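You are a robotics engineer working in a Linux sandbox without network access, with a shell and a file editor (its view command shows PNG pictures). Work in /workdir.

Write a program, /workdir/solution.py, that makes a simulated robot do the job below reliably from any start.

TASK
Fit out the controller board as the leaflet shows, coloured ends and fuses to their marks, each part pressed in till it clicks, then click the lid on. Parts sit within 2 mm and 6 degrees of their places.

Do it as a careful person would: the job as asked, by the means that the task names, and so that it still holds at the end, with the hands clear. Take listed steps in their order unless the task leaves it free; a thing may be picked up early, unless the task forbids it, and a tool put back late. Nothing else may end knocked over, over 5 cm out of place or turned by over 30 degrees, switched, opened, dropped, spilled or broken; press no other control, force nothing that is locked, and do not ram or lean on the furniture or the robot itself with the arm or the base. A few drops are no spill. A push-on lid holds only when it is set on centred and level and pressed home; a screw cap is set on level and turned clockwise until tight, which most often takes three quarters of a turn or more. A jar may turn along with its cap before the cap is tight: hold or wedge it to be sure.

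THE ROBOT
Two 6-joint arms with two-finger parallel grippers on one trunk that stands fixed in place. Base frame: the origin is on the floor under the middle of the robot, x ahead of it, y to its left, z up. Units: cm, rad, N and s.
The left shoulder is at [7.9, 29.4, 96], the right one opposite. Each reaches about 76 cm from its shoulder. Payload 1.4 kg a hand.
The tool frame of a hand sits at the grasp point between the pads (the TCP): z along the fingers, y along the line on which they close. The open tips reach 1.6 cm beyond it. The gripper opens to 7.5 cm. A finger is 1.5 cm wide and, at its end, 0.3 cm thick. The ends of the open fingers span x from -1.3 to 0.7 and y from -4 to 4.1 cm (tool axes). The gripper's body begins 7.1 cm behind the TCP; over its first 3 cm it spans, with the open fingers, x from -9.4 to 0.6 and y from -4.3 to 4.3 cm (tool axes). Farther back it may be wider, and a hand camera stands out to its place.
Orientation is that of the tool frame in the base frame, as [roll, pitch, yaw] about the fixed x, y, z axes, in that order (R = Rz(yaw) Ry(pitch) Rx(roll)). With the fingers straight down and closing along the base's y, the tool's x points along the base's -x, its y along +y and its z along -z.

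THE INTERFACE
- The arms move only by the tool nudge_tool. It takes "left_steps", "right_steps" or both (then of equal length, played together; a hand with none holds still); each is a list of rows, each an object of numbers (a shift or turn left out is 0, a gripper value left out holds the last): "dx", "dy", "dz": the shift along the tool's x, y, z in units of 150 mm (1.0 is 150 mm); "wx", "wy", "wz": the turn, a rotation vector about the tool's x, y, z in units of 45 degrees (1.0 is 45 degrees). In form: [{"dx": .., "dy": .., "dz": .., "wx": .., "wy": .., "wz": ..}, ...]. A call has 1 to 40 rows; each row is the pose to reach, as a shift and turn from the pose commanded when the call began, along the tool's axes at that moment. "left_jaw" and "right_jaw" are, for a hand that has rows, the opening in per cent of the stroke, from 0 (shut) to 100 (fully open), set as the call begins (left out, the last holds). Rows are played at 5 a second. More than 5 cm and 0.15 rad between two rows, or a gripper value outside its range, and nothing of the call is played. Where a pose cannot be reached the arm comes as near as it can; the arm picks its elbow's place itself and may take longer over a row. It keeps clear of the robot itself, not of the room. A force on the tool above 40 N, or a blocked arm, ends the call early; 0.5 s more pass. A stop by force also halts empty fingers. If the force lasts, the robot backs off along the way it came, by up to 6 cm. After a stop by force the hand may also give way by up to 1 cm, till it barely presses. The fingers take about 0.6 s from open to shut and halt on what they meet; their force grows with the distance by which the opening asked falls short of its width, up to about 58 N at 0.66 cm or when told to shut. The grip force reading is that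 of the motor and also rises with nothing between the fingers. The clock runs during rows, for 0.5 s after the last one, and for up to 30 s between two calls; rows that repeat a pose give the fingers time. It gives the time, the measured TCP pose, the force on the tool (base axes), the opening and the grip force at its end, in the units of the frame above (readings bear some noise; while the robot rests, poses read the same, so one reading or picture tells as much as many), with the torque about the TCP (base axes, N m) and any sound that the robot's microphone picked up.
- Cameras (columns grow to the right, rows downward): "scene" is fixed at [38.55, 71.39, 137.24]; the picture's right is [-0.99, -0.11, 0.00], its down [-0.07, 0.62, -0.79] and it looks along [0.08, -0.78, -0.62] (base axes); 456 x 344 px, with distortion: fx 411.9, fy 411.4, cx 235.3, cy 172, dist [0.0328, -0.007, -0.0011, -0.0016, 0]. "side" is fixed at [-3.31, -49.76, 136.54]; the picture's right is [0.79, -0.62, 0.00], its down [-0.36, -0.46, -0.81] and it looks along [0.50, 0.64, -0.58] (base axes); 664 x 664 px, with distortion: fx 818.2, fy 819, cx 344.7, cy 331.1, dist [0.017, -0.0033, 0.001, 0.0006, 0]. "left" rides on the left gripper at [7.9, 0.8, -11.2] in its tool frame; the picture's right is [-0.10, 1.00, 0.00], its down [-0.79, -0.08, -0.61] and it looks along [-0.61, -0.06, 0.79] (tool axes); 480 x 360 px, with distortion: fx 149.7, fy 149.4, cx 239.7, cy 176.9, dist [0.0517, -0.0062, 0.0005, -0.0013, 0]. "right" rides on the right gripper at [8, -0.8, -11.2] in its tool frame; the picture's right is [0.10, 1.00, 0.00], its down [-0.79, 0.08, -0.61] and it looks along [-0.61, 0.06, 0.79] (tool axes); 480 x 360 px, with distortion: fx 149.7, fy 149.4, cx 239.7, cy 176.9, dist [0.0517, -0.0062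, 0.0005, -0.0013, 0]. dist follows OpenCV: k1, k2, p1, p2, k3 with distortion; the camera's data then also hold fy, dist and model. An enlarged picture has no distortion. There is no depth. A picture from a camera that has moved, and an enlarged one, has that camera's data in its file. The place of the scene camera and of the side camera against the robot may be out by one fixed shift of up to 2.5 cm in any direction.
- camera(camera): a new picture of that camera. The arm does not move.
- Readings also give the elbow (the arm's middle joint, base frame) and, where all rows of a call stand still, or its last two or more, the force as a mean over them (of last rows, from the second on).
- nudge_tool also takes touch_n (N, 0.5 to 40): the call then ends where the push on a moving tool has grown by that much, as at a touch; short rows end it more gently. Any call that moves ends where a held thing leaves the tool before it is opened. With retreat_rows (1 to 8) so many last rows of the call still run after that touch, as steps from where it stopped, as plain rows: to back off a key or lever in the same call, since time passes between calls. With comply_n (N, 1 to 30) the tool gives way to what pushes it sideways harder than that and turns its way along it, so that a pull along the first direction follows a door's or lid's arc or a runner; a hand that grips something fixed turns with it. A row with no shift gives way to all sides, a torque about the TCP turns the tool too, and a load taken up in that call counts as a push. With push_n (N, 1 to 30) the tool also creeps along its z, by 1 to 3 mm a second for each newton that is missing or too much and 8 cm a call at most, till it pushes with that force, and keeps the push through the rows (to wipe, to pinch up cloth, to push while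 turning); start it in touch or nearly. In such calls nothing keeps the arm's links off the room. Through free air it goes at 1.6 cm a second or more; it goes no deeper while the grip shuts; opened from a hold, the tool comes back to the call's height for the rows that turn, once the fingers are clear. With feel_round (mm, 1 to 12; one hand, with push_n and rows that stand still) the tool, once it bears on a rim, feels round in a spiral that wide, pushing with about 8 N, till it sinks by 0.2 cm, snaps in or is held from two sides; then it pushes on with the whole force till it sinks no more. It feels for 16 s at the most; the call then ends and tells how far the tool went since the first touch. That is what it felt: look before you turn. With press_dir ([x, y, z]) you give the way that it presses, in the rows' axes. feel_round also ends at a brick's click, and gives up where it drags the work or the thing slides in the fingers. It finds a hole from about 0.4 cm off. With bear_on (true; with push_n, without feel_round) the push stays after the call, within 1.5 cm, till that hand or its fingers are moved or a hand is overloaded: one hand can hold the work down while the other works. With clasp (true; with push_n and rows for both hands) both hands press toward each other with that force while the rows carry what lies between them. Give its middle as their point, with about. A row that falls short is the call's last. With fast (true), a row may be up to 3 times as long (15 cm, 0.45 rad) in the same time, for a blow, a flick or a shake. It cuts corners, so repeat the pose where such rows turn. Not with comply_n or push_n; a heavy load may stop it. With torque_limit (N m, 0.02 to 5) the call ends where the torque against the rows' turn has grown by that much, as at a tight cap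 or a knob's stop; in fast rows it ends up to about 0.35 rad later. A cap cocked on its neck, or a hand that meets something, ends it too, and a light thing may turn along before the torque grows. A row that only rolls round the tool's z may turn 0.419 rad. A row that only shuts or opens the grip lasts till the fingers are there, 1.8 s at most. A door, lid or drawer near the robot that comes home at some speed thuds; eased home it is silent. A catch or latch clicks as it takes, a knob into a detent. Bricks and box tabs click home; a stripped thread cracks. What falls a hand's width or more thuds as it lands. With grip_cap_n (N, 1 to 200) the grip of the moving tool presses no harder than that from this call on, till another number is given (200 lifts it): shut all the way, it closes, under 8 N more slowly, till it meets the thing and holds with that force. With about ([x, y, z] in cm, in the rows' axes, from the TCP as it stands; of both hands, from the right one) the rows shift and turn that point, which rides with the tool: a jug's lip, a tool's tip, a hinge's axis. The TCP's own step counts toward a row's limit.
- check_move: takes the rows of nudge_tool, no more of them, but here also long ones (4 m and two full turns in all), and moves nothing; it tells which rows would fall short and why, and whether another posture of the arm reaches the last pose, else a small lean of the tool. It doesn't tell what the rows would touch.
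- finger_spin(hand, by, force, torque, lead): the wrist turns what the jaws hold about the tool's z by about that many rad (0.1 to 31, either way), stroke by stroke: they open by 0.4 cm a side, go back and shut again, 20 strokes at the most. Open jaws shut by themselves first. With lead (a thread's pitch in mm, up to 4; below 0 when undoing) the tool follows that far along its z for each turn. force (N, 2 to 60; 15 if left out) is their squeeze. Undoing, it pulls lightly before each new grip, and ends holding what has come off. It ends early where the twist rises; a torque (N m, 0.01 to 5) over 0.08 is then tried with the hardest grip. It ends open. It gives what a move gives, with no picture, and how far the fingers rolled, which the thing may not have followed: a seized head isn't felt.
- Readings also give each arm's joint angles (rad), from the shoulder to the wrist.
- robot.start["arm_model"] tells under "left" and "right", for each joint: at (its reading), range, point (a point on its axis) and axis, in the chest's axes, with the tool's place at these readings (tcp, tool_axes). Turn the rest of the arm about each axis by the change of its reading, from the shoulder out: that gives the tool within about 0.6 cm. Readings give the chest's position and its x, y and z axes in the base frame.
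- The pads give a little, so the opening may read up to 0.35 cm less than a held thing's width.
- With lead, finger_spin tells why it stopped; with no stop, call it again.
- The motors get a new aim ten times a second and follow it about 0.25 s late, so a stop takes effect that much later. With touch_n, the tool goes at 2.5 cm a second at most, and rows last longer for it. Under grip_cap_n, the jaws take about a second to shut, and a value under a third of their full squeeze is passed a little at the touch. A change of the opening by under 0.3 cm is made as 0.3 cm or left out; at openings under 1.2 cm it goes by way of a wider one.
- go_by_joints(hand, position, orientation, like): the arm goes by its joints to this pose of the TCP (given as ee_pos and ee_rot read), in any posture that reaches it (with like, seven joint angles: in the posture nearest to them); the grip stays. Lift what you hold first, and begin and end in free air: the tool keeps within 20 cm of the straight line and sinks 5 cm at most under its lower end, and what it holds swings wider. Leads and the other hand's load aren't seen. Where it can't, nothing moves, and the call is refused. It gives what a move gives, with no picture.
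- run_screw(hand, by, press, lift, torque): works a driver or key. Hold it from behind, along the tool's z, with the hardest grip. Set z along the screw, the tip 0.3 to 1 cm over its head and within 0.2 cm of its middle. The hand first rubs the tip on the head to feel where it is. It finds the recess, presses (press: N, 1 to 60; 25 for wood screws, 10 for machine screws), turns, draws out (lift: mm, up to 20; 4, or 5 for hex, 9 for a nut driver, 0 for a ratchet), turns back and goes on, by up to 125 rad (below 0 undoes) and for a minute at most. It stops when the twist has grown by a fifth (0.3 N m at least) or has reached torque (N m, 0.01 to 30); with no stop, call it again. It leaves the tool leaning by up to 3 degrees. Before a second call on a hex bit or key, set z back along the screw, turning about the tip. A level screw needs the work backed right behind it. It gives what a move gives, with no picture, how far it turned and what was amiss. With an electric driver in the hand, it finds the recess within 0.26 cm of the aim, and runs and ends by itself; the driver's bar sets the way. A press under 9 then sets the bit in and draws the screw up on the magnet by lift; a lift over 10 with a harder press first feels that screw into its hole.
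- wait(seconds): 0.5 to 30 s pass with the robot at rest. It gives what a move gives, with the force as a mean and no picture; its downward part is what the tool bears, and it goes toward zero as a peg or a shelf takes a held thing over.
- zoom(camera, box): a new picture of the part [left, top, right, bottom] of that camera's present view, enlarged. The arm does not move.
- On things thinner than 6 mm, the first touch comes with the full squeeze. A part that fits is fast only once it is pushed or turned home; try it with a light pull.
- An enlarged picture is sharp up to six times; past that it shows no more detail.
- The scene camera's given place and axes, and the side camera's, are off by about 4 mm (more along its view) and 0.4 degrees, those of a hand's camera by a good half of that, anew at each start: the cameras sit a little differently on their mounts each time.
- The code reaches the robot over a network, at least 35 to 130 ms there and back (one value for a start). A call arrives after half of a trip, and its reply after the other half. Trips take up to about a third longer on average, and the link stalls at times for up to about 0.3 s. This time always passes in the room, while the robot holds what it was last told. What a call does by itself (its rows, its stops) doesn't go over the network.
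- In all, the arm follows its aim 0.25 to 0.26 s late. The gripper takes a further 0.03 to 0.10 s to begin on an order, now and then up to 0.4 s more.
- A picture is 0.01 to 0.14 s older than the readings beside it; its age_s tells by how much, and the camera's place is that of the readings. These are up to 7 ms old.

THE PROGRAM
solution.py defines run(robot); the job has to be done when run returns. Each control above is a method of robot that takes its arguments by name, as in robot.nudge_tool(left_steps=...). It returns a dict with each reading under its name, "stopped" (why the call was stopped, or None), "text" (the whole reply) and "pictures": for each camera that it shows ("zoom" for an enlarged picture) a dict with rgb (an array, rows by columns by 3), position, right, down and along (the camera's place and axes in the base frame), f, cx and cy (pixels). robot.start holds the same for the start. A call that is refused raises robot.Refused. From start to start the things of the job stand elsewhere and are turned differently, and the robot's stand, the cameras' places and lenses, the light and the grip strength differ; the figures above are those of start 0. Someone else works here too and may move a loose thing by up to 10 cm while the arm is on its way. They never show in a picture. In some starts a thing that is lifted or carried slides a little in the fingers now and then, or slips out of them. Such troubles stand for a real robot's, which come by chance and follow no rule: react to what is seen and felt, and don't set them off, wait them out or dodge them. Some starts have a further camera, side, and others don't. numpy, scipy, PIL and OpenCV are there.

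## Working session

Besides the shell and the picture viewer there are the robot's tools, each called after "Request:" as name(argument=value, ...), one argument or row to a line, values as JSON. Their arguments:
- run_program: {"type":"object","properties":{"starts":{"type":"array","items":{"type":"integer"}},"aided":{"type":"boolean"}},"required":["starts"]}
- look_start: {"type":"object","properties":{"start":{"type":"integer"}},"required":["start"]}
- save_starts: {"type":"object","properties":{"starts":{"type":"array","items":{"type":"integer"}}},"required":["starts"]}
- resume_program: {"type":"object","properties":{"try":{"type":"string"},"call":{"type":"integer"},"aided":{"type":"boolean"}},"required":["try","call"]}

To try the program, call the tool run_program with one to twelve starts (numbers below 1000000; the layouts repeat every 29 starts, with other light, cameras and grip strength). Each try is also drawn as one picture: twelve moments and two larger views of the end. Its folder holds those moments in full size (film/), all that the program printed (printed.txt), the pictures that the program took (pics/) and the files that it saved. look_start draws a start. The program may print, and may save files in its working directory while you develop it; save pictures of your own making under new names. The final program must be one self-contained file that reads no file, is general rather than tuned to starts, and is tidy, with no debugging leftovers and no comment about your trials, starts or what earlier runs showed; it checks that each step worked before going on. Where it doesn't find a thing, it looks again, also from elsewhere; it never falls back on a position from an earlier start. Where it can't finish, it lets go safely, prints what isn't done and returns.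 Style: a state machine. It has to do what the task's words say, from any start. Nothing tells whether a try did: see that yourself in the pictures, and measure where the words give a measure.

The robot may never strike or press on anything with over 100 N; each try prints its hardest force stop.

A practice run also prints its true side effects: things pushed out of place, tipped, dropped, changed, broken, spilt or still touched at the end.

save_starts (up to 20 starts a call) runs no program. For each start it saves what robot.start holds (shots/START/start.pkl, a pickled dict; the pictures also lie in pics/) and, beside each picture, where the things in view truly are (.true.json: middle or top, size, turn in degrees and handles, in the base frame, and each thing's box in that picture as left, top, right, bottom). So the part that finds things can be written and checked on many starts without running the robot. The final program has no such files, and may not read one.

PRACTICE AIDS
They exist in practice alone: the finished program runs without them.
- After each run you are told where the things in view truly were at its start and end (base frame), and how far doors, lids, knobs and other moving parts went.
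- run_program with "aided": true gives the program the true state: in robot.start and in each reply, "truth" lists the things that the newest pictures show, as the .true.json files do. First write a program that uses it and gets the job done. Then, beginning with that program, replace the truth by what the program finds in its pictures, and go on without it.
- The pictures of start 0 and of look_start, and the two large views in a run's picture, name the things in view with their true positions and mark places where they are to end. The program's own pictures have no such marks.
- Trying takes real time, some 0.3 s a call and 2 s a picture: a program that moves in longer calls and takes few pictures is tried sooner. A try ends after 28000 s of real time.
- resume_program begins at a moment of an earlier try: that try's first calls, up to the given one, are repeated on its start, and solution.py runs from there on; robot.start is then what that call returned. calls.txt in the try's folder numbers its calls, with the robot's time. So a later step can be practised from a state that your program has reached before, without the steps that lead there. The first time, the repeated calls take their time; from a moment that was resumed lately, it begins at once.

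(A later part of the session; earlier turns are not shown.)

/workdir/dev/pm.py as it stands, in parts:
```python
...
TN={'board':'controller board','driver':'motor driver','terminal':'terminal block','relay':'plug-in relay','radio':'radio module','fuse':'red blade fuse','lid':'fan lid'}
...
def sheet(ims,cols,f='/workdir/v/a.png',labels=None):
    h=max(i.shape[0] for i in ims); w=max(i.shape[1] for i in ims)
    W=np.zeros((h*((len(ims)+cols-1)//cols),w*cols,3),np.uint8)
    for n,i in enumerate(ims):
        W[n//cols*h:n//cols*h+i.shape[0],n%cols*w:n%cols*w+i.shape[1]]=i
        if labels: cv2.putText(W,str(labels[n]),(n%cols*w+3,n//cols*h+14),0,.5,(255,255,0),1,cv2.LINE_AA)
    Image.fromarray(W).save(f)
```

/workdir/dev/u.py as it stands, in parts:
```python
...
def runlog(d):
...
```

```bash
cd /workdir && ls && ls src dev v runs && cat src/a_geom.py src/b_shapes0.py
```

```text
dev
pics
runs
shots
solution.py
src
start0
v
dev:
armdata.pkl
ba.py
base.py
e1.py
e2.py
e3.py
e4.py
fits_board.pkl
par.json
pm.py
u.py

runs:
003_start2
004_start12
005_start26
005_start3
005_start6
006_start26
007_start26

src:
a_geom.py
b_shapes0.py
c_vision.py
d_kin.py

v:
a.png
b.png
c.png
d.png
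ls.py
m_scene.png
m_side.png
mont.py
t.py
t2.py
t3.py
t4.py
"""Fit out the controller board: drivers, fuses, terminal blocks, relay, radio, then the lid.

Lengths are in cm and angles in rad.  A pose is a 4 x 4 matrix; a twist is a shift
followed by a rotation vector.
"""
import itertools

import cv2
import numpy as np
from scipy.spatial.transform import Rotation

DEG = np.pi / 180
inv = np.linalg.inv
norm = np.linalg.norm


# ----------------------------------------------------------------------------- geometry

def rotation(vector):
    return cv2.Rodrigues(np.array(vector, float))[0]


def rotation_vector(matrix):
    return Rotation.from_matrix(matrix[:3, :3]).as_rotvec()


def pose(turn=None, place=(0, 0, 0)):
    T = np.eye(4)
    if turn is not None:
        T[:3, :3] = turn
    T[:3, 3] = place
    return T


def shift(x=0.0, y=0.0, z=0.0):
    return pose(None, (x, y, z))


def spin(x=0.0, y=0.0, z=0.0):
    return pose(rotation((x, y, z)))


def twisted(twist):
    return pose(rotation(twist[3:]), twist[:3])


def twist_of(T):
    return np.r_[T[:3, 3], rotation_vector(T)]


def apply(T, points):
    return np.asarray(points, float) @ T[:3, :3].T + T[:3, 3]


def yaw_of(T):
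    return np.arctan2(T[1, 0] - T[0, 1], T[0, 0] + T[1, 1])


def tilt_of(T):
    return np.arccos(np.clip(T[2, 2], -1, 1))


def wrap(angle):
    return (angle + np.pi) % (2 * np.pi) - np.pi


def flat_pose(x, y, z, yaw):
    return pose(rotation((0, 0, yaw)), (x, y, z))


def between(A, B, part):
    """The pose that part of the straight way from A to B."""
    turn = rotation(part * rotation_vector(B[:3, :3] @ A[:3, :3].T))
    return pose(turn @ A[:3, :3], A[:3, 3] + part * (B[:3, 3] - A[:3, 3]))


def weights(place, turn_deg):
    """Information matrix of a twist from its standard deviations."""
    spread = np.r_[np.broadcast_to(place, 3), np.broadcast_to(turn_deg, 3) * DEG]
    return np.diag(spread ** -2.0)


# ----------------------------------------------------------------------------- shapes

PAINTS = {
    "unknown": (128, 128, 128), "black": (30, 28, 27), "finger": (36, 33, 30), "grey": (85, 83, 82),
    "white": (205, 195, 180), "metal": (140, 130, 120), "red": (160, 35, 35), "blue": (40, 80, 160),
    "fins": (22, 32, 105), "yellow": (185, 150, 45), "gold": (170, 140, 65), "pins": (115, 65, 35),
    "laminate": (35, 68, 38), "green": (45, 115, 58), "purple": (52, 38, 70), "pink": (180, 125, 130),
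    "lid": (35, 80, 150), "wood": (185, 150, 95),
}
PAINT_NAMES = list(PAINTS)
UNKNOWN = PAINT_NAMES.index("unknown")
DARK = [PAINT_NAMES.index("black"), PAINT_NAMES.index("finger")]

CORNER_SIGNS = np.array(list(itertools.product((-1, 1), repeat=3)))
FACE_CORNERS = np.array([np.flatnonzero(CORNER_SIGNS[:, axis] == sign) for axis in range(3) for sign in (-1, 1)])
EDGE_CORNERS = np.array([(a, b) for a in range(8) for b in range(a) if bin(a ^ b).count("1") == 1])
EDGE_FACES = np.array([[f for f in range(6) if set(edge) <= set(FACE_CORNERS[f])] for edge in EDGE_CORNERS])


def block(paint, x, y, width, depth, foot, top, edges="outline"):
    """An upright box.  edges tells which of them are followed: "all", "outline" or "none"."""
    size = np.array([width, depth, top - foot])
    return paint, (x, y, (foot + top) / 2) + CORNER_SIGNS * size / 2, edges


def mark(paint, x, y, width, depth, level):
    """A printed rectangle."""
    return block(paint, x, y, width, depth, level - 0.05, level + 0.002)


def walls(paint, x, y, width, depth, thick, foot, top, edges="outline"):
    return ([block(paint, x + s * (width - thick) / 2, y, thick, depth, foot, top, edges) for s in (-1, 1)]
            + [block(paint, x, y + s * (depth - thick) / 2, width - 2 * thick, thick, foot, top, edges) for s in (-1, 1)])


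class Shape:
    """A rigid thing made of six-sided solids."""

    def __init__(self, solids, spacing=5.0):
        self.spacing = spacing
        self.paints = np.array([PAINT_NAMES.index(s[0]) for s in solids])
        self.corners = np.array([s[1] for s in solids], float)
        self.tracked = np.array([[s[2] != "none"] for s in solids])
        self.creased = np.array([s[2] == "all" for s in solids])
        faces = self.corners[:, FACE_CORNERS]
        normals = np.cross(faces[:, :, 3] - faces[:, :, 0], faces[:, :, 2] - faces[:, :, 1])
        outward = faces.mean(2) - self.corners.mean(1)[:, None]
        self.normals = normals * (np.sign((normals * outward).sum(-1)) / norm(normals, axis=-1))[..., None]
        self.offsets = (self.normals * faces.mean(2)).sum(-1)
        self.low, self.high = self.corners.min((0, 1)), self.corners.max((0, 1))

    def edge_points(self, solid, edge, part):
        ends = self.corners[solid[:, None], EDGE_CORNERS[edge]]
        return ends[:, 0] + part[:, None] * (ends[:, 1] - ends[:, 0])
```

```bash
cd /workdir && cat src/c_vision.py src/d_kin.py
```

```text
# ----------------------------------------------------------------------------- vision

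def tone(rgb):
    """Two hue coordinates that shade hardly changes, and the brightness, all logarithmic."""
    c = np.log(np.asarray(rgb, np.float32) + 14)
    r, g, b = c[..., 0], c[..., 1], c[..., 2]
    return np.stack([(r - g) * 0.707, (2 * b - r - g) * 0.408, c.max(-1)], -1)


PAINT_TONES = tone([PAINTS[name] for name in PAINT_NAMES])


def likeness(seen, paint):
    """How well tones suit a paint (index), 0 to 1, allowing for glare and shade."""
    want = PAINT_TONES[paint]
    hue = want[..., :2]
    strength = (hue ** 2).sum(-1)
    gain = np.clip((seen[..., :2] * hue).sum(-1) / (strength + 1e-4), 0.6, 1.7)
    off = ((seen[..., :2] - gain[..., None] * hue) ** 2).sum(-1) / (0.13 ** 2 + 0.02 * strength)
    light = seen[..., 2] - want[..., 2]
    off = off + ((light - np.clip(light, -0.9, 0.55)) / 0.3) ** 2
    return np.exp(-0.5 * off)


class View:
    """An undistorted picture.  Its pose is the best belief of where the camera stood."""

    def __init__(self, picture, camera_pose=None):
        self.rgb = picture["rgb"].astype(np.float32)
        self.f, self.centre = picture["f"], np.array([picture["cx"], picture["cy"]])
        self.size = np.array(self.rgb.shape[1::-1])
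        if "dist" in picture:
            lens = np.array([[self.f, 0, self.centre[0]], [0, picture["fy"], self.centre[1]], [0, 0, 1]])
            ideal = lens.copy()
            ideal[1, 1] = self.f
            self.rgb = cv2.undistort(self.rgb, lens, np.array(picture["dist"], float), None, ideal)
        self.pose = picture_pose(picture) if camera_pose is None else camera_pose

    def project(self, points):
        """Pixels of points given in the camera's axes."""
        return points[..., :2] / np.maximum(points[..., 2:], 0.05) * self.f + self.centre

    def sample(self, pixels):
        flat = pixels.reshape(len(pixels), -1, 2).astype(np.float32)
        out = cv2.remap(self.rgb, flat, None, cv2.INTER_LINEAR, borderMode=cv2.BORDER_REPLICATE)
        return out.reshape(*pixels.shape[:-1], 3)

    def inside(self, pixels, margin=0):
        return ((pixels >= margin) & (pixels <= self.size - 1 - margin)).all(-1)


def picture_pose(picture):
    u, _, vt = np.linalg.svd(np.c_[picture["right"], picture["down"], picture["along"]])
    return pose(u @ vt, picture["position"])


def cast(view, bodies, pixels):
    """What the pixels see of bodies, (shape, pose in the camera's axes): body, face and paint."""
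    rays = np.c_[(pixels - view.centre) / view.f, np.ones(len(pixels))]
    nearest = np.zeros(len(pixels))
    body, face = np.full((2, len(pixels)), -1)
    paint = np.full(len(pixels), UNKNOWN)
    u, v = pixels.T
    for number, (shape, T) in enumerate(bodies):
        corners = apply(T, shape.corners)
        outline = view.project(corners)
        low, high = outline.min(1), outline.max(1)
        normals = shape.normals @ T[:3, :3].T
        offsets = shape.offsets + normals @ T[:3, 3]
        shown = (high > pixels.min(0)).all(1) & (low < pixels.max(0)).all(1)
        shown &= (corners[..., 2].max(1) > 0) & (offsets < 0).any(1)
        for s in np.flatnonzero(shown):
            at = np.flatnonzero((u >= low[s, 0]) & (u <= high[s, 0]) & (v >= low[s, 1]) & (v <= high[s, 1]))
            if not len(at):
                continue
            closeness = rays[at] @ (normals[s] / (offsets[s, :, None] + 1e-12)).T
            front = np.flatnonzero(offsets[s] < 0)
            enter = closeness[:, front].min(1)
            hit = (enter >= closeness[:, offsets[s] >= 0].max(1, initial=0)) & (enter > nearest[at])
            at, side = at[hit], front[closeness[hit][:, front].argmin(1)]
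            nearest[at], body[at], face[at], paint[at] = enter[hit], number, 6 * s + side, shape.paints[s]
    return body, face, paint


class Edges:
    """Points on those edges of a shape that a view should show."""

    def __init__(self, view, shape, T, others=(), spacing=5.0):
        corners = apply(T, shape.corners)
        facing = shape.offsets + (shape.normals @ T[:3, :3].T) @ T[:3, 3] < 0
        ends = corners[:, EDGE_CORNERS]
        pixels = view.project(ends)
        length = norm(pixels[:, :, 1] - pixels[:, :, 0], axis=-1)
        usable = facing[:, EDGE_FACES].any(-1) & shape.tracked & (ends[..., 2].min(-1) > 1) & (length > 5)
        solid, edge = np.nonzero(usable)
        counts = np.clip(length[usable] / spacing, 1, 40).astype(int)
        part = np.concatenate([(np.arange(n) + 0.7) / (n + 0.4) for n in counts] + [[]])
        solid, edge = np.repeat(solid, counts), np.repeat(edge, counts)
        along = (pixels[solid, edge, 1] - pixels[solid, edge, 0]) / length[solid, edge, None]
        across = along[:, ::-1] * (1, -1)
        points = shape.edge_points(solid, edge, part)
        at = view.project(apply(T, points))
        keep = np.flatnonzero(view.inside(at, 4))
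        paint = np.zeros((0, 4), int)
        if len(keep):
            probes = at[keep, None] + across[keep, None] * np.array([-2.4, -0.4, 0.4, 2.4])[:, None]
            body, face, paint = (a.reshape(-1, 4) for a in cast(view, [(shape, T), *others], probes.reshape(-1, 2)))
            look = paint * 6 + face % 6
            own = ((body == 0) & (face // 6 == solid[keep, None]))[:, 1:3].any(1)
            good = own & (paint[:, 0] == paint[:, 1]) & (paint[:, 2] == paint[:, 3])
            crease = (look[:, 0] == look[:, 1]) & (look[:, 2] == look[:, 3]) & (look[:, 1] != look[:, 2])
            good &= (paint[:, 1] != paint[:, 2]) | (crease & shape.creased[solid[keep]])
            good &= ~np.isin(paint, DARK).all(1)
            keep, paint = keep[good], paint[good]
        self.solid, self.edge, self.part = solid[keep], edge[keep], part[keep]
        self.points, self.at, self.along, self.across = points[keep], at[keep], along[keep], across[keep]
        self.paints = paint[:, 1:3]

    def search(self, view, reach):
        """Colour steps within reach (px) across each point: their offsets and how well they suit."""
        steps = np.arange(-reach - 4, reach + 5)
        grid = (self.at[:, None, None] + self.across[:, None, None] * steps[:, None, None]
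                + self.along[:, None, None] * np.array([-1.5, -0.5, 0.5, 1.5])[:, None])
        strip = view.sample(grid).mean(2)
        strip = (strip[:, :-2] + 2 * strip[:, 1:-1] + strip[:, 2:]) / 4
        slope = norm(strip[:, 3:-1] - strip[:, 1:-3], axis=-1)
        before, here, after = slope[:, :-2], slope[:, 1:-1], slope[:, 2:]
        peak = (here > before) & (here >= after)
        offsets = steps[4:-4] + np.where(peak, 0.5 * (before - after) / (before - 2 * here + after - 1e-6), 0)
        one, two = tone(strip[:, 1:-5]), tone(strip[:, 5:-1])
        first, second = self.paints[:, :1], self.paints[:, 1:]
        suits = (np.where(first == UNKNOWN, 1 - 0.9 * likeness(one, second), likeness(one, first))
                 * np.where(second == UNKNOWN, 1 - 0.9 * likeness(two, first), likeness(two, second)))
        change = (two - one) * (1, 1, 0.6)
        contrast = norm(change, axis=-1) + 1e-6
        wanted = (PAINT_TONES[second] - PAINT_TONES[first]) * (1, 1, 0.6)
        sense = (change * wanted).sum(-1) / (contrast * (norm(wanted, axis=-1) + 1e-6))
        known = (first != second) & (first != UNKNOWN) & (second != UNKNOWN)
        suits = np.where(known, np.clip(sense, 0, 1) ** 2 * (0.15 + 0.85 * np.sqrt(suits)), 0.7 * suits)
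        return offsets, peak * suits * contrast ** 2 / (contrast ** 2 + 0.15 ** 2) * here ** 2 / (here ** 2 + 6.0 ** 2)

    def offsets_at(self, view, T):
        """How far across its edge each point has moved at pose T, and the rates of that per twist."""
        seen = apply(T, self.points)
        moved = ((view.project(seen) - self.at) * self.across).sum(1)
        rate = np.c_[self.across, -(self.across * seen[:, :2]).sum(1) / seen[:, 2]] * view.f / seen[:, 2:]
        rate = rate @ T[:3, :3]
        return moved, np.c_[rate, np.cross(self.points, rate)]


class Fit:
    """A shape's pose in a camera's axes, its information matrix, and the share of edges found."""

    def __init__(self, T, information=np.zeros((6, 6)), share=0.0, count=0):
        self.T, self.information, self.share, self.count = T, information, share, count


def slide(view, shape, T, others, reach, spacing):
    """Move a shape across the picture, by up to reach (px), to where most of its edges show."""
    edges = Edges(view, shape, T, others, spacing)
    if len(edges.at) < 8:
        return T
    blur = 1.0 + reach / 25
    span = int(reach * 1.42) + 2
    merit = cv2.GaussianBlur(edges.search(view, span)[1].astype(np.float32), (0, 1), blur)
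    line = np.arange(-reach, reach + 0.1, blur)
    moves = np.stack(np.meshgrid(line, line), -1).reshape(-1, 2)
    total = np.take_along_axis(merit, np.rint(edges.across @ moves.T).astype(int) + span, 1).sum(0)
    best = moves[np.argmax(total * (1 - 0.1 * (moves ** 2).sum(1) / reach ** 2))]
    depth = np.median(apply(T, edges.points)[:, 2])
    return shift(*(best * depth / view.f)) @ T


def fit(view, shape, guess, prior, others=(), reach=0.0, bands=(7.0, 3.0, 1.2), start=None):
    """Fit a shape to a view from a guess that has the information matrix prior.

    It is first sought within reach (cm); its edges are then drawn to the picture's within
    ever narrower bands (px).  others are bodies that hide it or lie behind it.
    """
    T = guess if start is None else start
    if reach:
        T = slide(view, shape, T, others, min(reach * view.f / norm(T[:3, 3]), 110), 1.5 * shape.spacing)
    for band in bands:
        edges = Edges(view, shape, T, others, shape.spacing)
        if len(edges.at) < 8:
            return Fit(guess)
        offsets, merit = edges.search(view, int(2.5 * band) + 1)
        for width in band * np.array([1, 1, 0.8, 0.65, 0.5, 0.5]):
            moved, rates = edges.offsets_at(view, T)
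            gaps = offsets - moved[:, None]
            pull = merit * np.exp(-0.5 * (gaps / width) ** 2)
            total = pull.sum(1)
            gap = (pull * gaps).sum(1) / (total + 1e-9)
            trust = total / (total + 0.15) / (width ** 2 + 0.5)
            information = rates.T @ (rates * trust[:, None])
            step = np.linalg.solve(information + prior, rates.T @ (trust * gap) - prior @ twist_of(inv(guess) @ T))
            T = T @ twisted(step)
    found = (merit * (abs(gaps) < 1.3)).max(1) > 0.12
    return Fit(T, information, found.mean(), found.sum())


# ----------------------------------------------------------------------------- kinematics

TURNING = [0, 1, 3, 4, 5, 6]


class Chain:
    """The six turning joints of an arm: base, shoulder, elbow, wrist pitch, wrist yaw, roll."""

    def __init__(self, start, side):
        model = start["arm_model"][side]
        chest = pose(np.array(start["chest axes"]).T, start["chest position"])
        self.at = np.array(model["at"])[TURNING]
        self.range = np.array(model["range"])[TURNING]
        self.points = apply(chest, np.array(model["point"])[TURNING])
        axes = np.array(model["axis"])[TURNING] @ chest[:3, :3].T
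        self.axes = axes / norm(axes, axis=1)[:, None]
        u, _, vt = np.linalg.svd(np.array(model["tool_axes"]).T)
        self.tool = chest @ pose(u @ vt, model["tcp"])
        self.base = self.points[0]
        along = np.linalg.lstsq(np.c_[self.axes[4], -self.axes[5]], self.points[5] - self.points[4], rcond=None)[0]
        wrist = self.points[5] + along[1] * self.axes[5]
        self.wrist = apply(inv(self.tool), wrist)
        ahead = np.cross(self.axes[1], (0, 0, 1))
        self.heading = np.arctan2(ahead[1], ahead[0])
        joints = (np.array([*self.points[1:4], wrist]) - self.base) @ (ahead + (0, 0, 1j))
        self.shoulder, self.links = joints[0], np.diff(joints)
        self.pointing = self.tool[:3, 2] @ (ahead + (0, 0, 1j))

    def forward(self, q):
        """The tool's pose, and per joint the twist of the tool (its own axes) for a unit turn."""
        T, lines = np.eye(4), []
        for point, axis, angle in zip(self.points, self.axes, q - self.at):
            lines.append((apply(T, point), T[:3, :3] @ axis))
            turn = rotation(axis * angle)
            T = T @ pose(turn, point - turn @ point)
        T = T @ self.tool
        points, axes = np.array(lines).transpose(1, 0, 2)
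        return T, np.c_[np.cross(axes, T[:3, 3] - points) @ T[:3, :3], axes @ T[:3, :3]].T

    def inverse(self, T):
        """Joint angles (elbow up) for poses of the tool, and the reach (cm) left to spare."""
        R = T[..., :3, :3]
        wrist = R @ self.wrist + T[..., :3, 3] - self.base
        heading = np.arctan2(wrist[..., 1], wrist[..., 0])
        zero = np.zeros_like(heading)
        ahead = np.stack([np.cos(heading), np.sin(heading), zero], -1)
        side = np.stack([-np.sin(heading), np.cos(heading), zero], -1)
        pointing = (R[..., 2] * ahead).sum(-1) + 1j * R[..., 2, 2]
        pitch = np.angle(pointing / self.pointing)
        goal = (norm(wrist[..., :2], axis=-1) + 1j * wrist[..., 2]
                - self.links[2] * np.exp(1j * pitch) - self.shoulder)
        upper, fore, far = abs(self.links[0]), abs(self.links[1]), abs(goal)
        rise = np.arccos(np.clip((upper ** 2 + far ** 2 - fore ** 2) / (2 * upper * far), -1, 1))
        elbow = upper * np.exp(1j * (np.angle(goal) + rise))
        first, second = np.angle(elbow / self.links[0]), np.angle((goal - elbow) / self.links[1])
        now, then = (side[..., None] * R).sum(-2), self.axes[1] @ self.tool[:3, :3]
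        yaw = np.arcsin(np.clip(now[..., 2], -1, 1)) - np.arcsin(then[2])
        roll = np.arctan2(now[..., 0], now[..., 1]) - np.arctan2(then[0], then[1])
        yaw_sense = np.sign(np.cross(self.axes[4], self.tool[:3, 2]) @ self.axes[1])
        change = np.stack([wrap(heading - self.heading) * np.sign(self.axes[0, 2]), -first,
                           wrap(first - second), wrap(second - pitch), yaw * yaw_sense,
                           roll * np.sign(self.axes[5] @ self.tool[:3, 2])], -1)
        return self.at + change, upper + fore - far

    def slack(self, T):
        """Room that poses leave to the arm's limits, in cm of reach or tenths of a rad."""
        q, spare = self.inverse(T)
        return np.minimum(spare, 10 * np.minimum(q - self.range[:, 0], self.range[:, 1] - q).min(-1))
```

```bash
cd /workdir && cat dev/base.py dev/u.py dev/pm.py dev/par.json dev/ba.py v/mont.py
```

```text
import numpy as np, cv2, pickle, time
from scipy.spatial.transform import Rotation as Rot

def rotvec(v): return Rot.from_rotvec(v).as_matrix()
def logrot(R): return Rot.from_matrix(R).as_rotvec()
def pose(R=None,p=(0,0,0)):
    T=np.eye(4)
    if R is not None: T[:3,:3]=R
    T[:3,3]=p
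    return T
def rz(a): return rotvec([0,0,a])
def ry(a): return rotvec([0,a,0])
def rx(a): return rotvec([a,0,0])
inv=np.linalg.inv
DOWN=np.diag([-1.,1.,-1.])
D=np.pi/180
def tool(p,yaw=0,lean=0):
    return pose(rz(yaw*D)@ry(-lean*D)@DOWN,p)

class Bot:
    def __init__(s,robot):
        s.r=robot; s.last=robot.start; s.log=[]; s.n=0; s.truth=robot.start.get('truth')
    def T(s,h):
        return pose(Rot.from_euler('xyz',s.last[h+'_ee_rot']).as_matrix(),s.last[h+'_ee_pos'])
    def row(s,A,B):
        d=inv(A)@B; w=logrot(d[:3,:3])/(np.pi/4); t=d[:3,3]/15
        return dict(zip(('dx','dy','dz','wx','wy','wz'),map(float,(*t,*w))))
    def nudge(s,h,rows,jaw=None,**k):
        k[h+'_steps']=rows
        if jaw is not None: k[h+'_jaw']=float(np.clip(jaw/7.5*100,0,100))
        s.last=s.r.nudge_tool(**k)
        s.log.append(('move',h,k,{a:b for a,b in s.last.items() if a!='pictures'}))
        if s.last['stopped']: print('STOPPED',s.last['stopped'])
        return s.last
    def go(s,h,G,step=2.5,astep=0.13,hold=0,**k):
        A=s.T(h); w=logrot(G[:3,:3]@A[:3,:3].T); d=G[:3,3]-A[:3,3]
        n=int(max(1,np.ceil(np.linalg.norm(d)/step),np.ceil(np.linalg.norm(w)/astep))); n=min(n,40-hold)
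        rows=[s.row(A,pose(rotvec(w*u)@A[:3,:3],A[:3,3]+d*u)) for u in np.arange(1,n+1)/n]
        return s.nudge(h,rows+[rows[-1]]*hold,**k)
    def rel(s,h,d,**k):
        G=s.T(h); G[:3,3]+=d
        return s.go(h,G,**k)
    def zoom(s,cam,box=None,tag=''):
        r=s.r.zoom(camera=cam,box=[int(round(b)) for b in box]) if box is not None else s.r.camera(camera=cam)
        p=r['pictures']['zoom' if box is not None else cam]; s.n+=1
        if r.get('truth'): s.truth=r['truth']
        s.log.append(('pic',cam,dict(n=s.n,tag=tag,box=box,truth=r.get('truth'),**{a:b for a,b in p.items() if a!='rgb'}),{a:b for a,b in s.last.items() if a!='pictures'}))
        return p
    def campose(s,cam):
        p=s.r.start['pictures'][cam]
        C=pose(np.c_[p['right'],p['down'],p['along']],p['position'])
        if cam in('left','right'):
            S=s.r.start
            C=s.T(cam)@inv(pose(Rot.from_euler('xyz',S[cam+'_ee_rot']).as_matrix(),S[cam+'_ee_pos']))@C
        return C
    def look(s,cam,X,z,tag=''):
        p=s.r.start['pictures'][cam]; H,W=p['rgb'].shape[:2]
        c=(inv(s.campose(cam))@[*X,1])[:3]; u=c[:2]/c[2]; r2=u@u
        u=u*(1+p['dist'][0]*r2+p['dist'][1]*r2*r2)*p['f']+[p['cx'],p['cy']]
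        w,h=W/z,H/z
        l=np.clip(u[0]-w/2,0,W-w); t=np.clip(u[1]-h/2,0,H-h)
        return s.zoom(cam,[l,t,l+w,t+h],tag)
    def save(s):
        pickle.dump((s.log,{a:b for a,b in s.r.start.items() if a!='pictures'}),open('log.pkl','wb'))
    def thing(s,name,k=0):
        return [t for t in s.r.start['truth'] if t['name']==name][k]
    def show(s,h,msg=''):
        L=s.last
        print(msg,'t',L['time'],L[h+'_ee_pos'],np.round(np.array(L[h+'_ee_rot'])/D,2),'F',L[h+'_wrist_force'],L.get(h+'_mean force',''),'w',L[h+'_grip_width'],L[h+'_gripper_force'],'q',L[h+'_joint angles'],{k:v for k,v in L.items() if not k.startswith(('left_','right_','chest','left joints','right joints')) and k not in('text','truth','pictures','time','arm_model') and v})
import json,pickle,glob,numpy as np,cv2,os
from PIL import Image
def load(f):
    f=f.rsplit('.',1)[0] if f.endswith(('.png','.json')) else f
    p=json.load(open(f+'.json'))
    for k in('position','right','down','along'): p[k]=np.array(p[k],float)
    p['rgb']=np.array(Image.open(f+'.png').convert('RGB')); p['file']=f
    return p
def proj(p,X):
    d=np.asarray(X)-p['position']; z=d@p['along']
    return np.stack([d@p['right']/z*p['f']+p['cx'],d@p['down']/z*p.get('fy',p['f'])+p['cy']],-1)
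def runlog(d):
    log,start=pickle.load(open(d+'/log.pkl','rb'))
    fs=sorted([f for f in glob.glob(d+'/pics/*.png') if not os.path.basename(f).startswith('000_')],key=lambda f:int(os.path.basename(f).split('_')[0]))
    pics=[]
    for e in log:
        if e[0]=='pic':
            p=load(fs[e[2]['n']-1]); p.update(cam=e[1],tag=e[2]['tag'],truth=e[2]['truth'],read=e[3],box=e[2]['box']); pics.append(p)
    return log,start,pics
import sys; sys.path.insert(0,'/workdir/dev')
from u import *
exec(''.join(open(f'/workdir/src/{n}.py').read() for n in('a_geom','b_shapes0','c_vision')))
from types import SimpleNamespace as NS
PAR={}
PAR['board']=dict(fl=0.5,W=19.8,Dp=13.8,ww=19.0,wd=13.0,wt=0.3,wh=1.6,pcb=0.9,pitch=3.2,ry=2.0,rw=2.2,rd=0.8,f1=-6.4,f2=-2.8,fmy=-0.38,fmw=3.0,fmd=2.15,yx=6.0,yy=-4.8,yw=2.6,yd=0.8,
 dy=3.8,dr=0.635,drw=0.48,drl=2.3,drh=0.85,fy=-0.2,fw=2.2,fd=0.8,fh=0.8,ty=-4.0,tw=2.4,td=1.2,tt=0.2,th=0.8,tg=0.35,rx=1.4,rly=-2.2,rlw=1.65,rld=1.95,rlh=0.7,ay=-2.0,ar=1.143,al=3.4,ah=0.85,cy=5.55,cw=1.2,cd=0.5,ch=0.6)
def board(p):
    z=p.pcb
    S=[block('grey',0,0,p.W,p.Dp,0,p.fl),*walls('grey',0,0,p.ww,p.wd,p.wt,p.fl-.1,p.wh),block('laminate',0,0,p.ww-.2,p.wd-.2,0.1,z,'none')]
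    for i in range(-2,3):
        x=i*p.pitch
        S+=[mark('red',x,p.ry,p.rw,p.rd,z),block('metal',x,p.cy,p.cw-.01,p.cd-.01,z,z+p.ch-.01,'none'),block('white',x,p.cy,p.cw,p.cd,z+p.ch-.01,z+p.ch),block('metal',x,p.dy,.55,.55,z,z+.6,'none')]+[block('black',x+s*p.dr,p.dy,p.drw,p.drl,z,z+p.drh) for s in(-1,1)]
    for x,c in((p.f1,'red'),(p.f2,'blue')):
        S+=[mark(c,x,p.fmy,p.fmw,p.fmd,z),block('black',x,p.fy,p.fw,p.fd,z,z+p.fh),*walls('green',x,p.ty,p.tw,p.td,p.tt,z-.1,z+p.th)]
    S+=[mark('yellow',p.yx,p.yy,p.yw,p.yd,z),block('black',p.rx,p.rly,p.rlw,p.rld,z,z+p.rlh),block('black',p.yx,p.ay,1.2,1.2,z,z+.12)]+[block('black',p.yx+s*p.ar,p.ay,p.drw,p.al,z,z+p.ah) for s in(-1,1)]
    return Shape(S,7)
PAR['driver']=dict(W=1.52,L=2.03,z0=.85,z1=1.0,hz=.6,hw=.25,sw=.9,sl=1.2,sy=.25,top=2.4,ft=.09,sb=1.3,rw=1.05,rl=.48,ry=-.72,rz=1.35,pw=.064,px=.635)
def driver(p):
    S=[block('black',0,0,p.W,p.L,p.z0,p.z1),block('red',0,p.ry,p.rw,p.rl,p.z1,p.rz),block('fins',0,p.sy,p.sw-.002,p.sl-.002,p.z1,p.sb)]
    S+=[block('fins',i*(p.sw-p.ft)/4,p.sy,p.ft,p.sl,p.z1,p.top) for i in range(-2,3)]
    for s in(-1,1):
        S+=[block('black',s*p.px,0,p.hw,p.L-.002,p.hz,p.z0)]+[block('pins',s*p.px,(i-3.5)*.254,p.pw,p.pw,0,p.hz) for i in range(8)]
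    return Shape(S,4)
PAR['terminal']=dict(W=2.1,L=1.3,y=0,z0=.8,top=2.1,pw=1.95,pl=.8,py=0,sq=.32,sqd=.36,sy=.2,sp=.5,rw=.25,ry=-.65)
def terminal(p):
    S=[block('green',0,p.y,p.W,p.L,p.z0,p.top),block('green',0,p.py,p.pw,p.pl,0,p.z0),block('green',0,p.ry/2,p.rw,-p.ry,0,p.z0)]+[mark('black',(i-1.5)*p.sp,p.sy,p.sq,p.sqd,p.top) for i in range(4)]
    return Shape(S,4)
PAR['relay']=dict(W=1.8,L=2.3,z0=.7,top=2.8,c=.08,bx=.6,by=.5,bw=.5)
def relay(p):
    b=block('yellow',0,0,p.W,p.L,p.top-p.c,p.top); b[1][1::2,:2]-=CORNER_SIGNS[1::2,:2]*p.c
    S=[block('yellow',0,0,p.W,p.L,p.z0,p.top-p.c),b]+[block('metal',s*p.bx,t*p.by,.08,p.bw,0,p.z0,'none') for s in(-1,1) for t in(-1,1)]
    return Shape(S,4)
PAR['radio']=dict(W=2.6,L=4.0,z0=.85,z1=1.0,hz=.6,hl=3.05,hy=0,px=1.143,sw=1.7,sl=2.4,sy=.5,top=1.8,gw=2.3,gl=.95,gy=-1.4,pw=.064)
def radio(p):
    S=[block('purple',0,0,p.W,p.L,p.z0,p.z1),block('metal',0,p.sy,p.sw,p.sl,p.z1,p.top,'all'),mark('gold',0,p.gy,p.gw,p.gl,p.z1)]
    for s in(-1,1):
        S+=[block('black',s*p.px,p.hy,.25,p.hl,p.hz,p.z0)]+[block('pins',s*p.px,p.hy+(i-5.5)*.254,p.pw,p.pw,0,p.hz) for i in range(12)]
    return Shape(S,4)
PAR['fuse']=dict(W=1.9,L=.5,top=1.9,cz=1.7,bw=1.8,bl=.4,z0=.65,hw=2.4,hy=.32,hd=.4,hz=.6,hz0=-0.05)
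def fuse(p,c='red'):
    S=[block(c,0,0,p.W,p.L,p.cz,p.top),block(c,0,0,p.bw,p.bl,p.z0,p.cz)]+[block('black',0,s*p.hy,p.hw,p.hd,p.hz0,p.hz) for s in(-1,1)]
    return Shape(S,4)
PAR['lid']=dict(W=19.7,L=13.7,top=4.3,fw=4.0,fz=6.2,v0=4.0,vp=.8,vw=.3,vl=8.)
def lid(p):
    S=[block('lid',0,0,p.W,p.L,0,p.top,'all'),block('black',0,0,p.fw,p.fw,p.top,p.fz)]+[mark('black',s*(p.v0+i*p.vp),0,p.vw,p.vl,p.top) for s in(-1,1) for i in range(6)]
    return Shape(S,7)
import os
if os.path.exists('/workdir/dev/par.json'):
    for k,v in json.load(open('/workdir/dev/par.json')).items(): PAR[k].update({a:b for a,b in v.items() if a in PAR[k]})
def make(n,**k): return globals()[n](NS(**{**PAR[n],**k}))
TN={'board':'controller board','driver':'motor driver','terminal':'terminal block','relay':'plug-in relay','radio':'radio module','fuse':'red blade fuse','lid':'fan lid'}
def tpose(t): return flat_pose(*t['centre'][:2],t['foot_top_z'][0],t['yaw']*DEG)
def draw(view,items,k=2,crop=False,size=None):
    im=cv2.resize(np.clip(view.rgb,0,255).astype(np.uint8),None,fx=k,fy=k,interpolation=cv2.INTER_CUBIC); A=[]
    for shape,T,others in items:
        e=Edges(view,shape,T,others,shape.spacing)
        if not len(e.at): continue
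        o,m=e.search(view,3); ok=(m*(abs(o)<1.3)).max(1)>.12; A.append(e.at)
        for a,g in zip(e.at,ok): cv2.circle(im,tuple(int(x*16) for x in (a+.5)*k-.5),16,(0,255,255) if g else (255,0,255),-1,cv2.LINE_AA,4)
    if crop and A:
        A=np.concatenate(A)*k; c=(A.min(0)+A.max(0))/2; r=int((A.max(0)-A.min(0)).max()*.6)
        im=cv2.getRectSubPix(im,(2*r,2*r),tuple(map(float,c)))
    if size: im=cv2.resize(im,(size,im.shape[0]*size//im.shape[1]),interpolation=cv2.INTER_AREA)
    return im
def sheet(ims,cols,f='/workdir/v/a.png',labels=None):
    h=max(i.shape[0] for i in ims); w=max(i.shape[1] for i in ims)
    W=np.zeros((h*((len(ims)+cols-1)//cols),w*cols,3),np.uint8)
    for n,i in enumerate(ims):
        W[n//cols*h:n//cols*h+i.shape[0],n%cols*w:n%cols*w+i.shape[1]]=i
        if labels: cv2.putText(W,str(labels[n]),(n%cols*w+3,n//cols*h+14),0,.5,(255,255,0),1,cv2.LINE_AA)
    Image.fromarray(W).save(f)
{"board": {"fl": 0.7060782029296173, "W": 19.73732100360962, "Dp": 13.748891903141244, "ww": 18.411082300282217, "wd": 12.46720822151819, "wt": 0.12768408933496386, "wh": 1.5301080433652305, "pcb": 0.9, "pitch": 3.2, "ry": 1.9926877494987145, "rw": 2.2127384272046804, "rd": 0.8268632888793112, "f1": -6.401290518387944, "f2": -2.800010641790666, "fmy": -0.3825432929497261, "fmw": 3.0206061847811165, "fmd": 2.179856497771716, "yx": 5.991973657605934, "yy": -4.8105144178115795, "yw": 2.6127428412914577, "yd": 0.8168550154071912, "dy": 3.775798785583144, "dr": 0.6355584972082696, "drw": 0.4256438353733431, "drl": 2.2729223108463614, "drh": 0.7751985633018926, "fy": -0.20091926724715076, "fw": 2.141366310345433, "fd": 0.7705962215646783, "fh": 0.8008479239477615, "ty": -4.0126859766041845, "tw": 2.3325581511738913, "td": 1.1452893704347482, "tt": 0.11183224064917455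, "th": 0.9852652893992254, "tg": 0.35, "rx": 1.3954702614650454, "rly": -2.2108239890836705, "rlw": 1.6078163737882623, "rld": 1.9248119474736707, "rlh": 0.7795250328772231, "ay": -2.0172562296823298, "ar": 1.1354462237391163, "al": 3.322070220770431, "ah": 0.7405140630452551, "cy": 5.548257905371848, "cw": 1.2053843346919957, "cd": 0.5211733491316703, "ch": 0.5850473996084792}}from pm import *
np.set_printoptions(precision=3,suppress=True,linewidth=150)
def bundle(name,views,Ts,fixed,bands=(3,2,1.5,1,1,.8),others=None,sig=0.3,priors=None):
    keys=[k for k in PAR[name] if k not in fixed]; n=len(keys)
    for band in bands:
        S=make(name); dS=[make(name,**{k:PAR[name][k]+1e-4}) for k in keys]
        H=np.eye(n)/sig**2; g=np.zeros(n); back=[]; rs=[]
        for i,v in enumerate(views):
            T=Ts[i]; e=Edges(v,S,T,others[i] if others else (),3); o,m=e.search(v,int(3*band)+2)
            pull=m*np.exp(-.5*(o/band)**2); tot=pull.sum(1); gap=(pull*o).sum(1)/(tot+1e-9); w=tot/(tot+.15)
            _,J=e.offsets_at(v,T)
            K=np.stack([((d.edge_points(e.solid,e.edge,e.part)-e.points)*J[:,:3]).sum(1)/1e-4 for d in dS],1)
            P=weights(1,3)
            A=J.T@(J*w[:,None])+P; Bm=J.T@(K*w[:,None]); a=J.T@(w*gap)
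            H+=K.T@(K*w[:,None])-Bm.T@np.linalg.solve(A,Bm); g+=K.T@(w*gap)-Bm.T@np.linalg.solve(A,a); back.append((A,Bm,a)); rs.append((np.sqrt((w*gap**2).sum()/w.sum()),(w>.4).mean()))
        dp=np.linalg.solve(H,g)
        for k,d in zip(keys,dp): PAR[name][k]+=d
        for i,(A,Bm,a) in enumerate(back): Ts[i]=Ts[i]@twisted(np.linalg.solve(A,a-Bm@dp))
    sd=np.sqrt(np.diag(inv(H)))
    print(name,len(views),np.mean(rs,0),' '.join(f'{k}={PAR[name][k]:.3f}'+('?' if s>.02 else '') for k,s in zip(keys,sd)))
    J=json.load(open('dev/par.json')) if os.path.exists('dev/par.json') else {}
    J[name]=PAR[name]; json.dump(J,open('dev/par.json','w'))
import sys
from PIL import Image, ImageDraw
# usage: mont.py out cols cell files...
out,cols,s=sys.argv[1],int(sys.argv[2]),int(sys.argv[3]); fs=sys.argv[4:]
ims=[Image.open(f).convert('RGB') for f in fs]
ims=[im.resize((s,int(im.size[1]*s/im.size[0])),Image.LANCZOS) for im in ims]
h=max(im.size[1] for im in ims)
W=Image.new('RGB',(s*cols,h*((len(ims)+cols-1)//cols)))
for i,im in enumerate(ims):
    ImageDraw.Draw(im).text((2,2),fs[i].split('/')[-1],fill=(255,255,0))
    W.paste(im,((i%cols)*s,(i//cols)*h))
W.save(out)
```

```bash
cd /workdir && cat dev/e3.py | head -80; ls runs/005_start26/pics | wc -l; python3 -c "
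import sys; sys.path.insert(0,'dev')
from u import *
for r in ['004_start12','005_start26']:
    log,start,pics=runlog('runs/'+r)
    print(r,[(p['file'].split('/')[-1][:3],p['tag']) for p in pics])
"; cat start0/pics/000_scene.true.json 2>/dev/null | head -c 1500; ls start0/pics shots/0 shots/0/pics
```

```text
def run(robot):
    b=Bot(robot); t0=time.time()
    B=b.thing('controller board'); c=np.array(B['centre']); R=rz(B['yaw']*D)
    b.go('right',tool([25,-40,97])); b.go('left',tool([30,20,92]))
    def w():
        b.last=robot.wait(seconds=.5); b.show('left','  wait')
    for G in (tool(c+[0,0,8],-40,10),tool(c+[-3,-3,6],30,5)):
        b.go('left',G); b.show('left','go')
        for i in range(3): b.look('left',c,2,'board')
        for i in range(4): w(); b.look('left',c,2,'board')
    for d in ([.3,0,0],[0,.3,0],[0,0,-.3],[0,0,0],[0,0,0],[0,0,0]):
        b.rel('left',d); b.show('left',str(d)); b.look('left',c,2,'board')
        for i in range(2): w(); b.look('left',c,2,'board')
    b.save(); print(time.time()-t0)
178
004_start12 [('004', 'board'), ('005', 'board'), ('006', 'board'), ('007', 'board'), ('009', 'board'), ('011', 'board'), ('014', 'board'), ('016', 'board'), ('018', 'board'), ('021', 'board'), ('023', 'board'), ('025', 'board'), ('027', ''), ('073', 'motor driver'), ('076', 'motor driver'), ('078', 'motor driver'), ('081', 'terminal block'), ('084', 'terminal block'), ('086', 'terminal block'), ('089', 'plug-in relay'), ('092', 'plug-in relay'), ('094', 'plug-in relay'), ('097', 'radio module'), ('100', 'radio module'), ('102', 'radio module'), ('105', 'red blade fuse'), ('108', 'red blade fuse'), ('110', 'red blade fuse'), ('114', 'fan lid'), ('116', 'fan lid'), ('118', 'fan lid')]
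005_start26 [('006', 'board'), ('009', 'board'), ('012', 'board'), ('017', 'board'), ('022', 'board'), ('025', 'board'), ('029', 'board'), ('032', 'board'), ('035', 'board'), ('039', 'board'), ('042', 'board'), ('047', 'board'), ('050', 'board'), ('054', 'board'), ('057', 'board'), ('060', 'board'), ('064', 'board'), ('068', 'board'), ('072', 'board'), ('075', 'board'), ('079', 'board'), ('082', 'board'), ('086', 'board'), ('089', 'board'), ('093', 'board'), ('096', 'board'), ('099', 'board'), ('101', 'board'), ('103', 'board'), ('105', 'board'), ('107', 'board'), ('109', 'board'), ('112', 'board'), ('114', 'board'), ('116', 'board'), ('118', 'board'), ('120', 'board'), ('122', 'board'), ('125', 'board'), ('127', 'board'), ('129', 'board'), ('131', 'board'), ('133', 'board'), ('135', 'board'), ('138', 'board'), ('143', 'motor driver'), ('146', 'motor driver'), ('149', 'motor driver'), ('153', 'motor driver'), ('157', 'motor driver'), ('160', 'terminal block'), ('163', 'terminal block'), ('167', 'terminal block'), ('170', 'terminal block'), ('174', 'terminal block'), ('177', 'plug-in relay'), ('180', 'plug-in relay'), ('184', 'plug-in relay'), ('187', 'plug-in relay'), ('191', 'plug-in relay'), ('194', 'radio module'), ('197', 'radio module'), ('200', 'radio module'), ('204', 'radio module'), ('207', 'radio module'), ('210', 'red blade fuse'), ('214', 'red blade fuse'), ('217', 'red blade fuse'), ('220', 'red blade fuse'), ('224', 'red blade fuse'), ('228', 'fingers'), ('230', 'fingers'), ('232', 'fingers'), ('235', 'fingers'), ('237', 'fingers'), ('239', 'fingers'), ('241', 'fingers'), ('243', 'fingers'), ('244', 'other'), ('245', 'other'), ('246', 'other'), ('247', 'other'), ('248', 'other'), ('249', 'other'), ('250', 'other')]
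shots/0:
pics
start.pkl

shots/0/pics:
000_left.json
000_left.png
000_left.true.json
000_right.json
000_right.png
000_right.true.json
000_scene.json
000_scene.png
000_scene.true.json
000_side.json
000_side.png
000_side.true.json

start0/pics:
000_left.json
000_left.png
000_right.json
000_right.png
000_scene.json
000_scene.png
000_side.json
000_side.png
```

View /workdir/start0/pics/000_side.png

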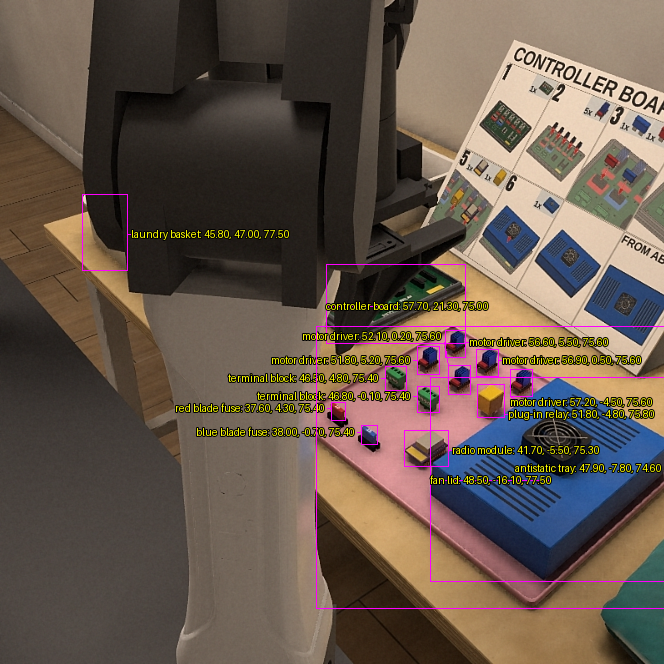

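```bash
cd /workdir && cat > v/t5.py <<'E'
import sys; sys.path.insert(0,'/workdir/dev')
from pm import *
name=sys.argv[1]
ims=[];lab=[]
for r in ['004_start12','005_start26','005_start3','005_start6']:
    log,start,pics=runlog('runs/'+r)
    for p in pics:
        if p['tag']==TN[name]:
            ims.append(p['rgb']); lab.append(r+p['file'][-9:-5])
sheet([cv2.resize(i,(400,298),interpolation=cv2.INTER_AREA) for i in ims[:16]],4,labels=lab)
E
python3 v/t5.py driver
```

```text
(no output)
```

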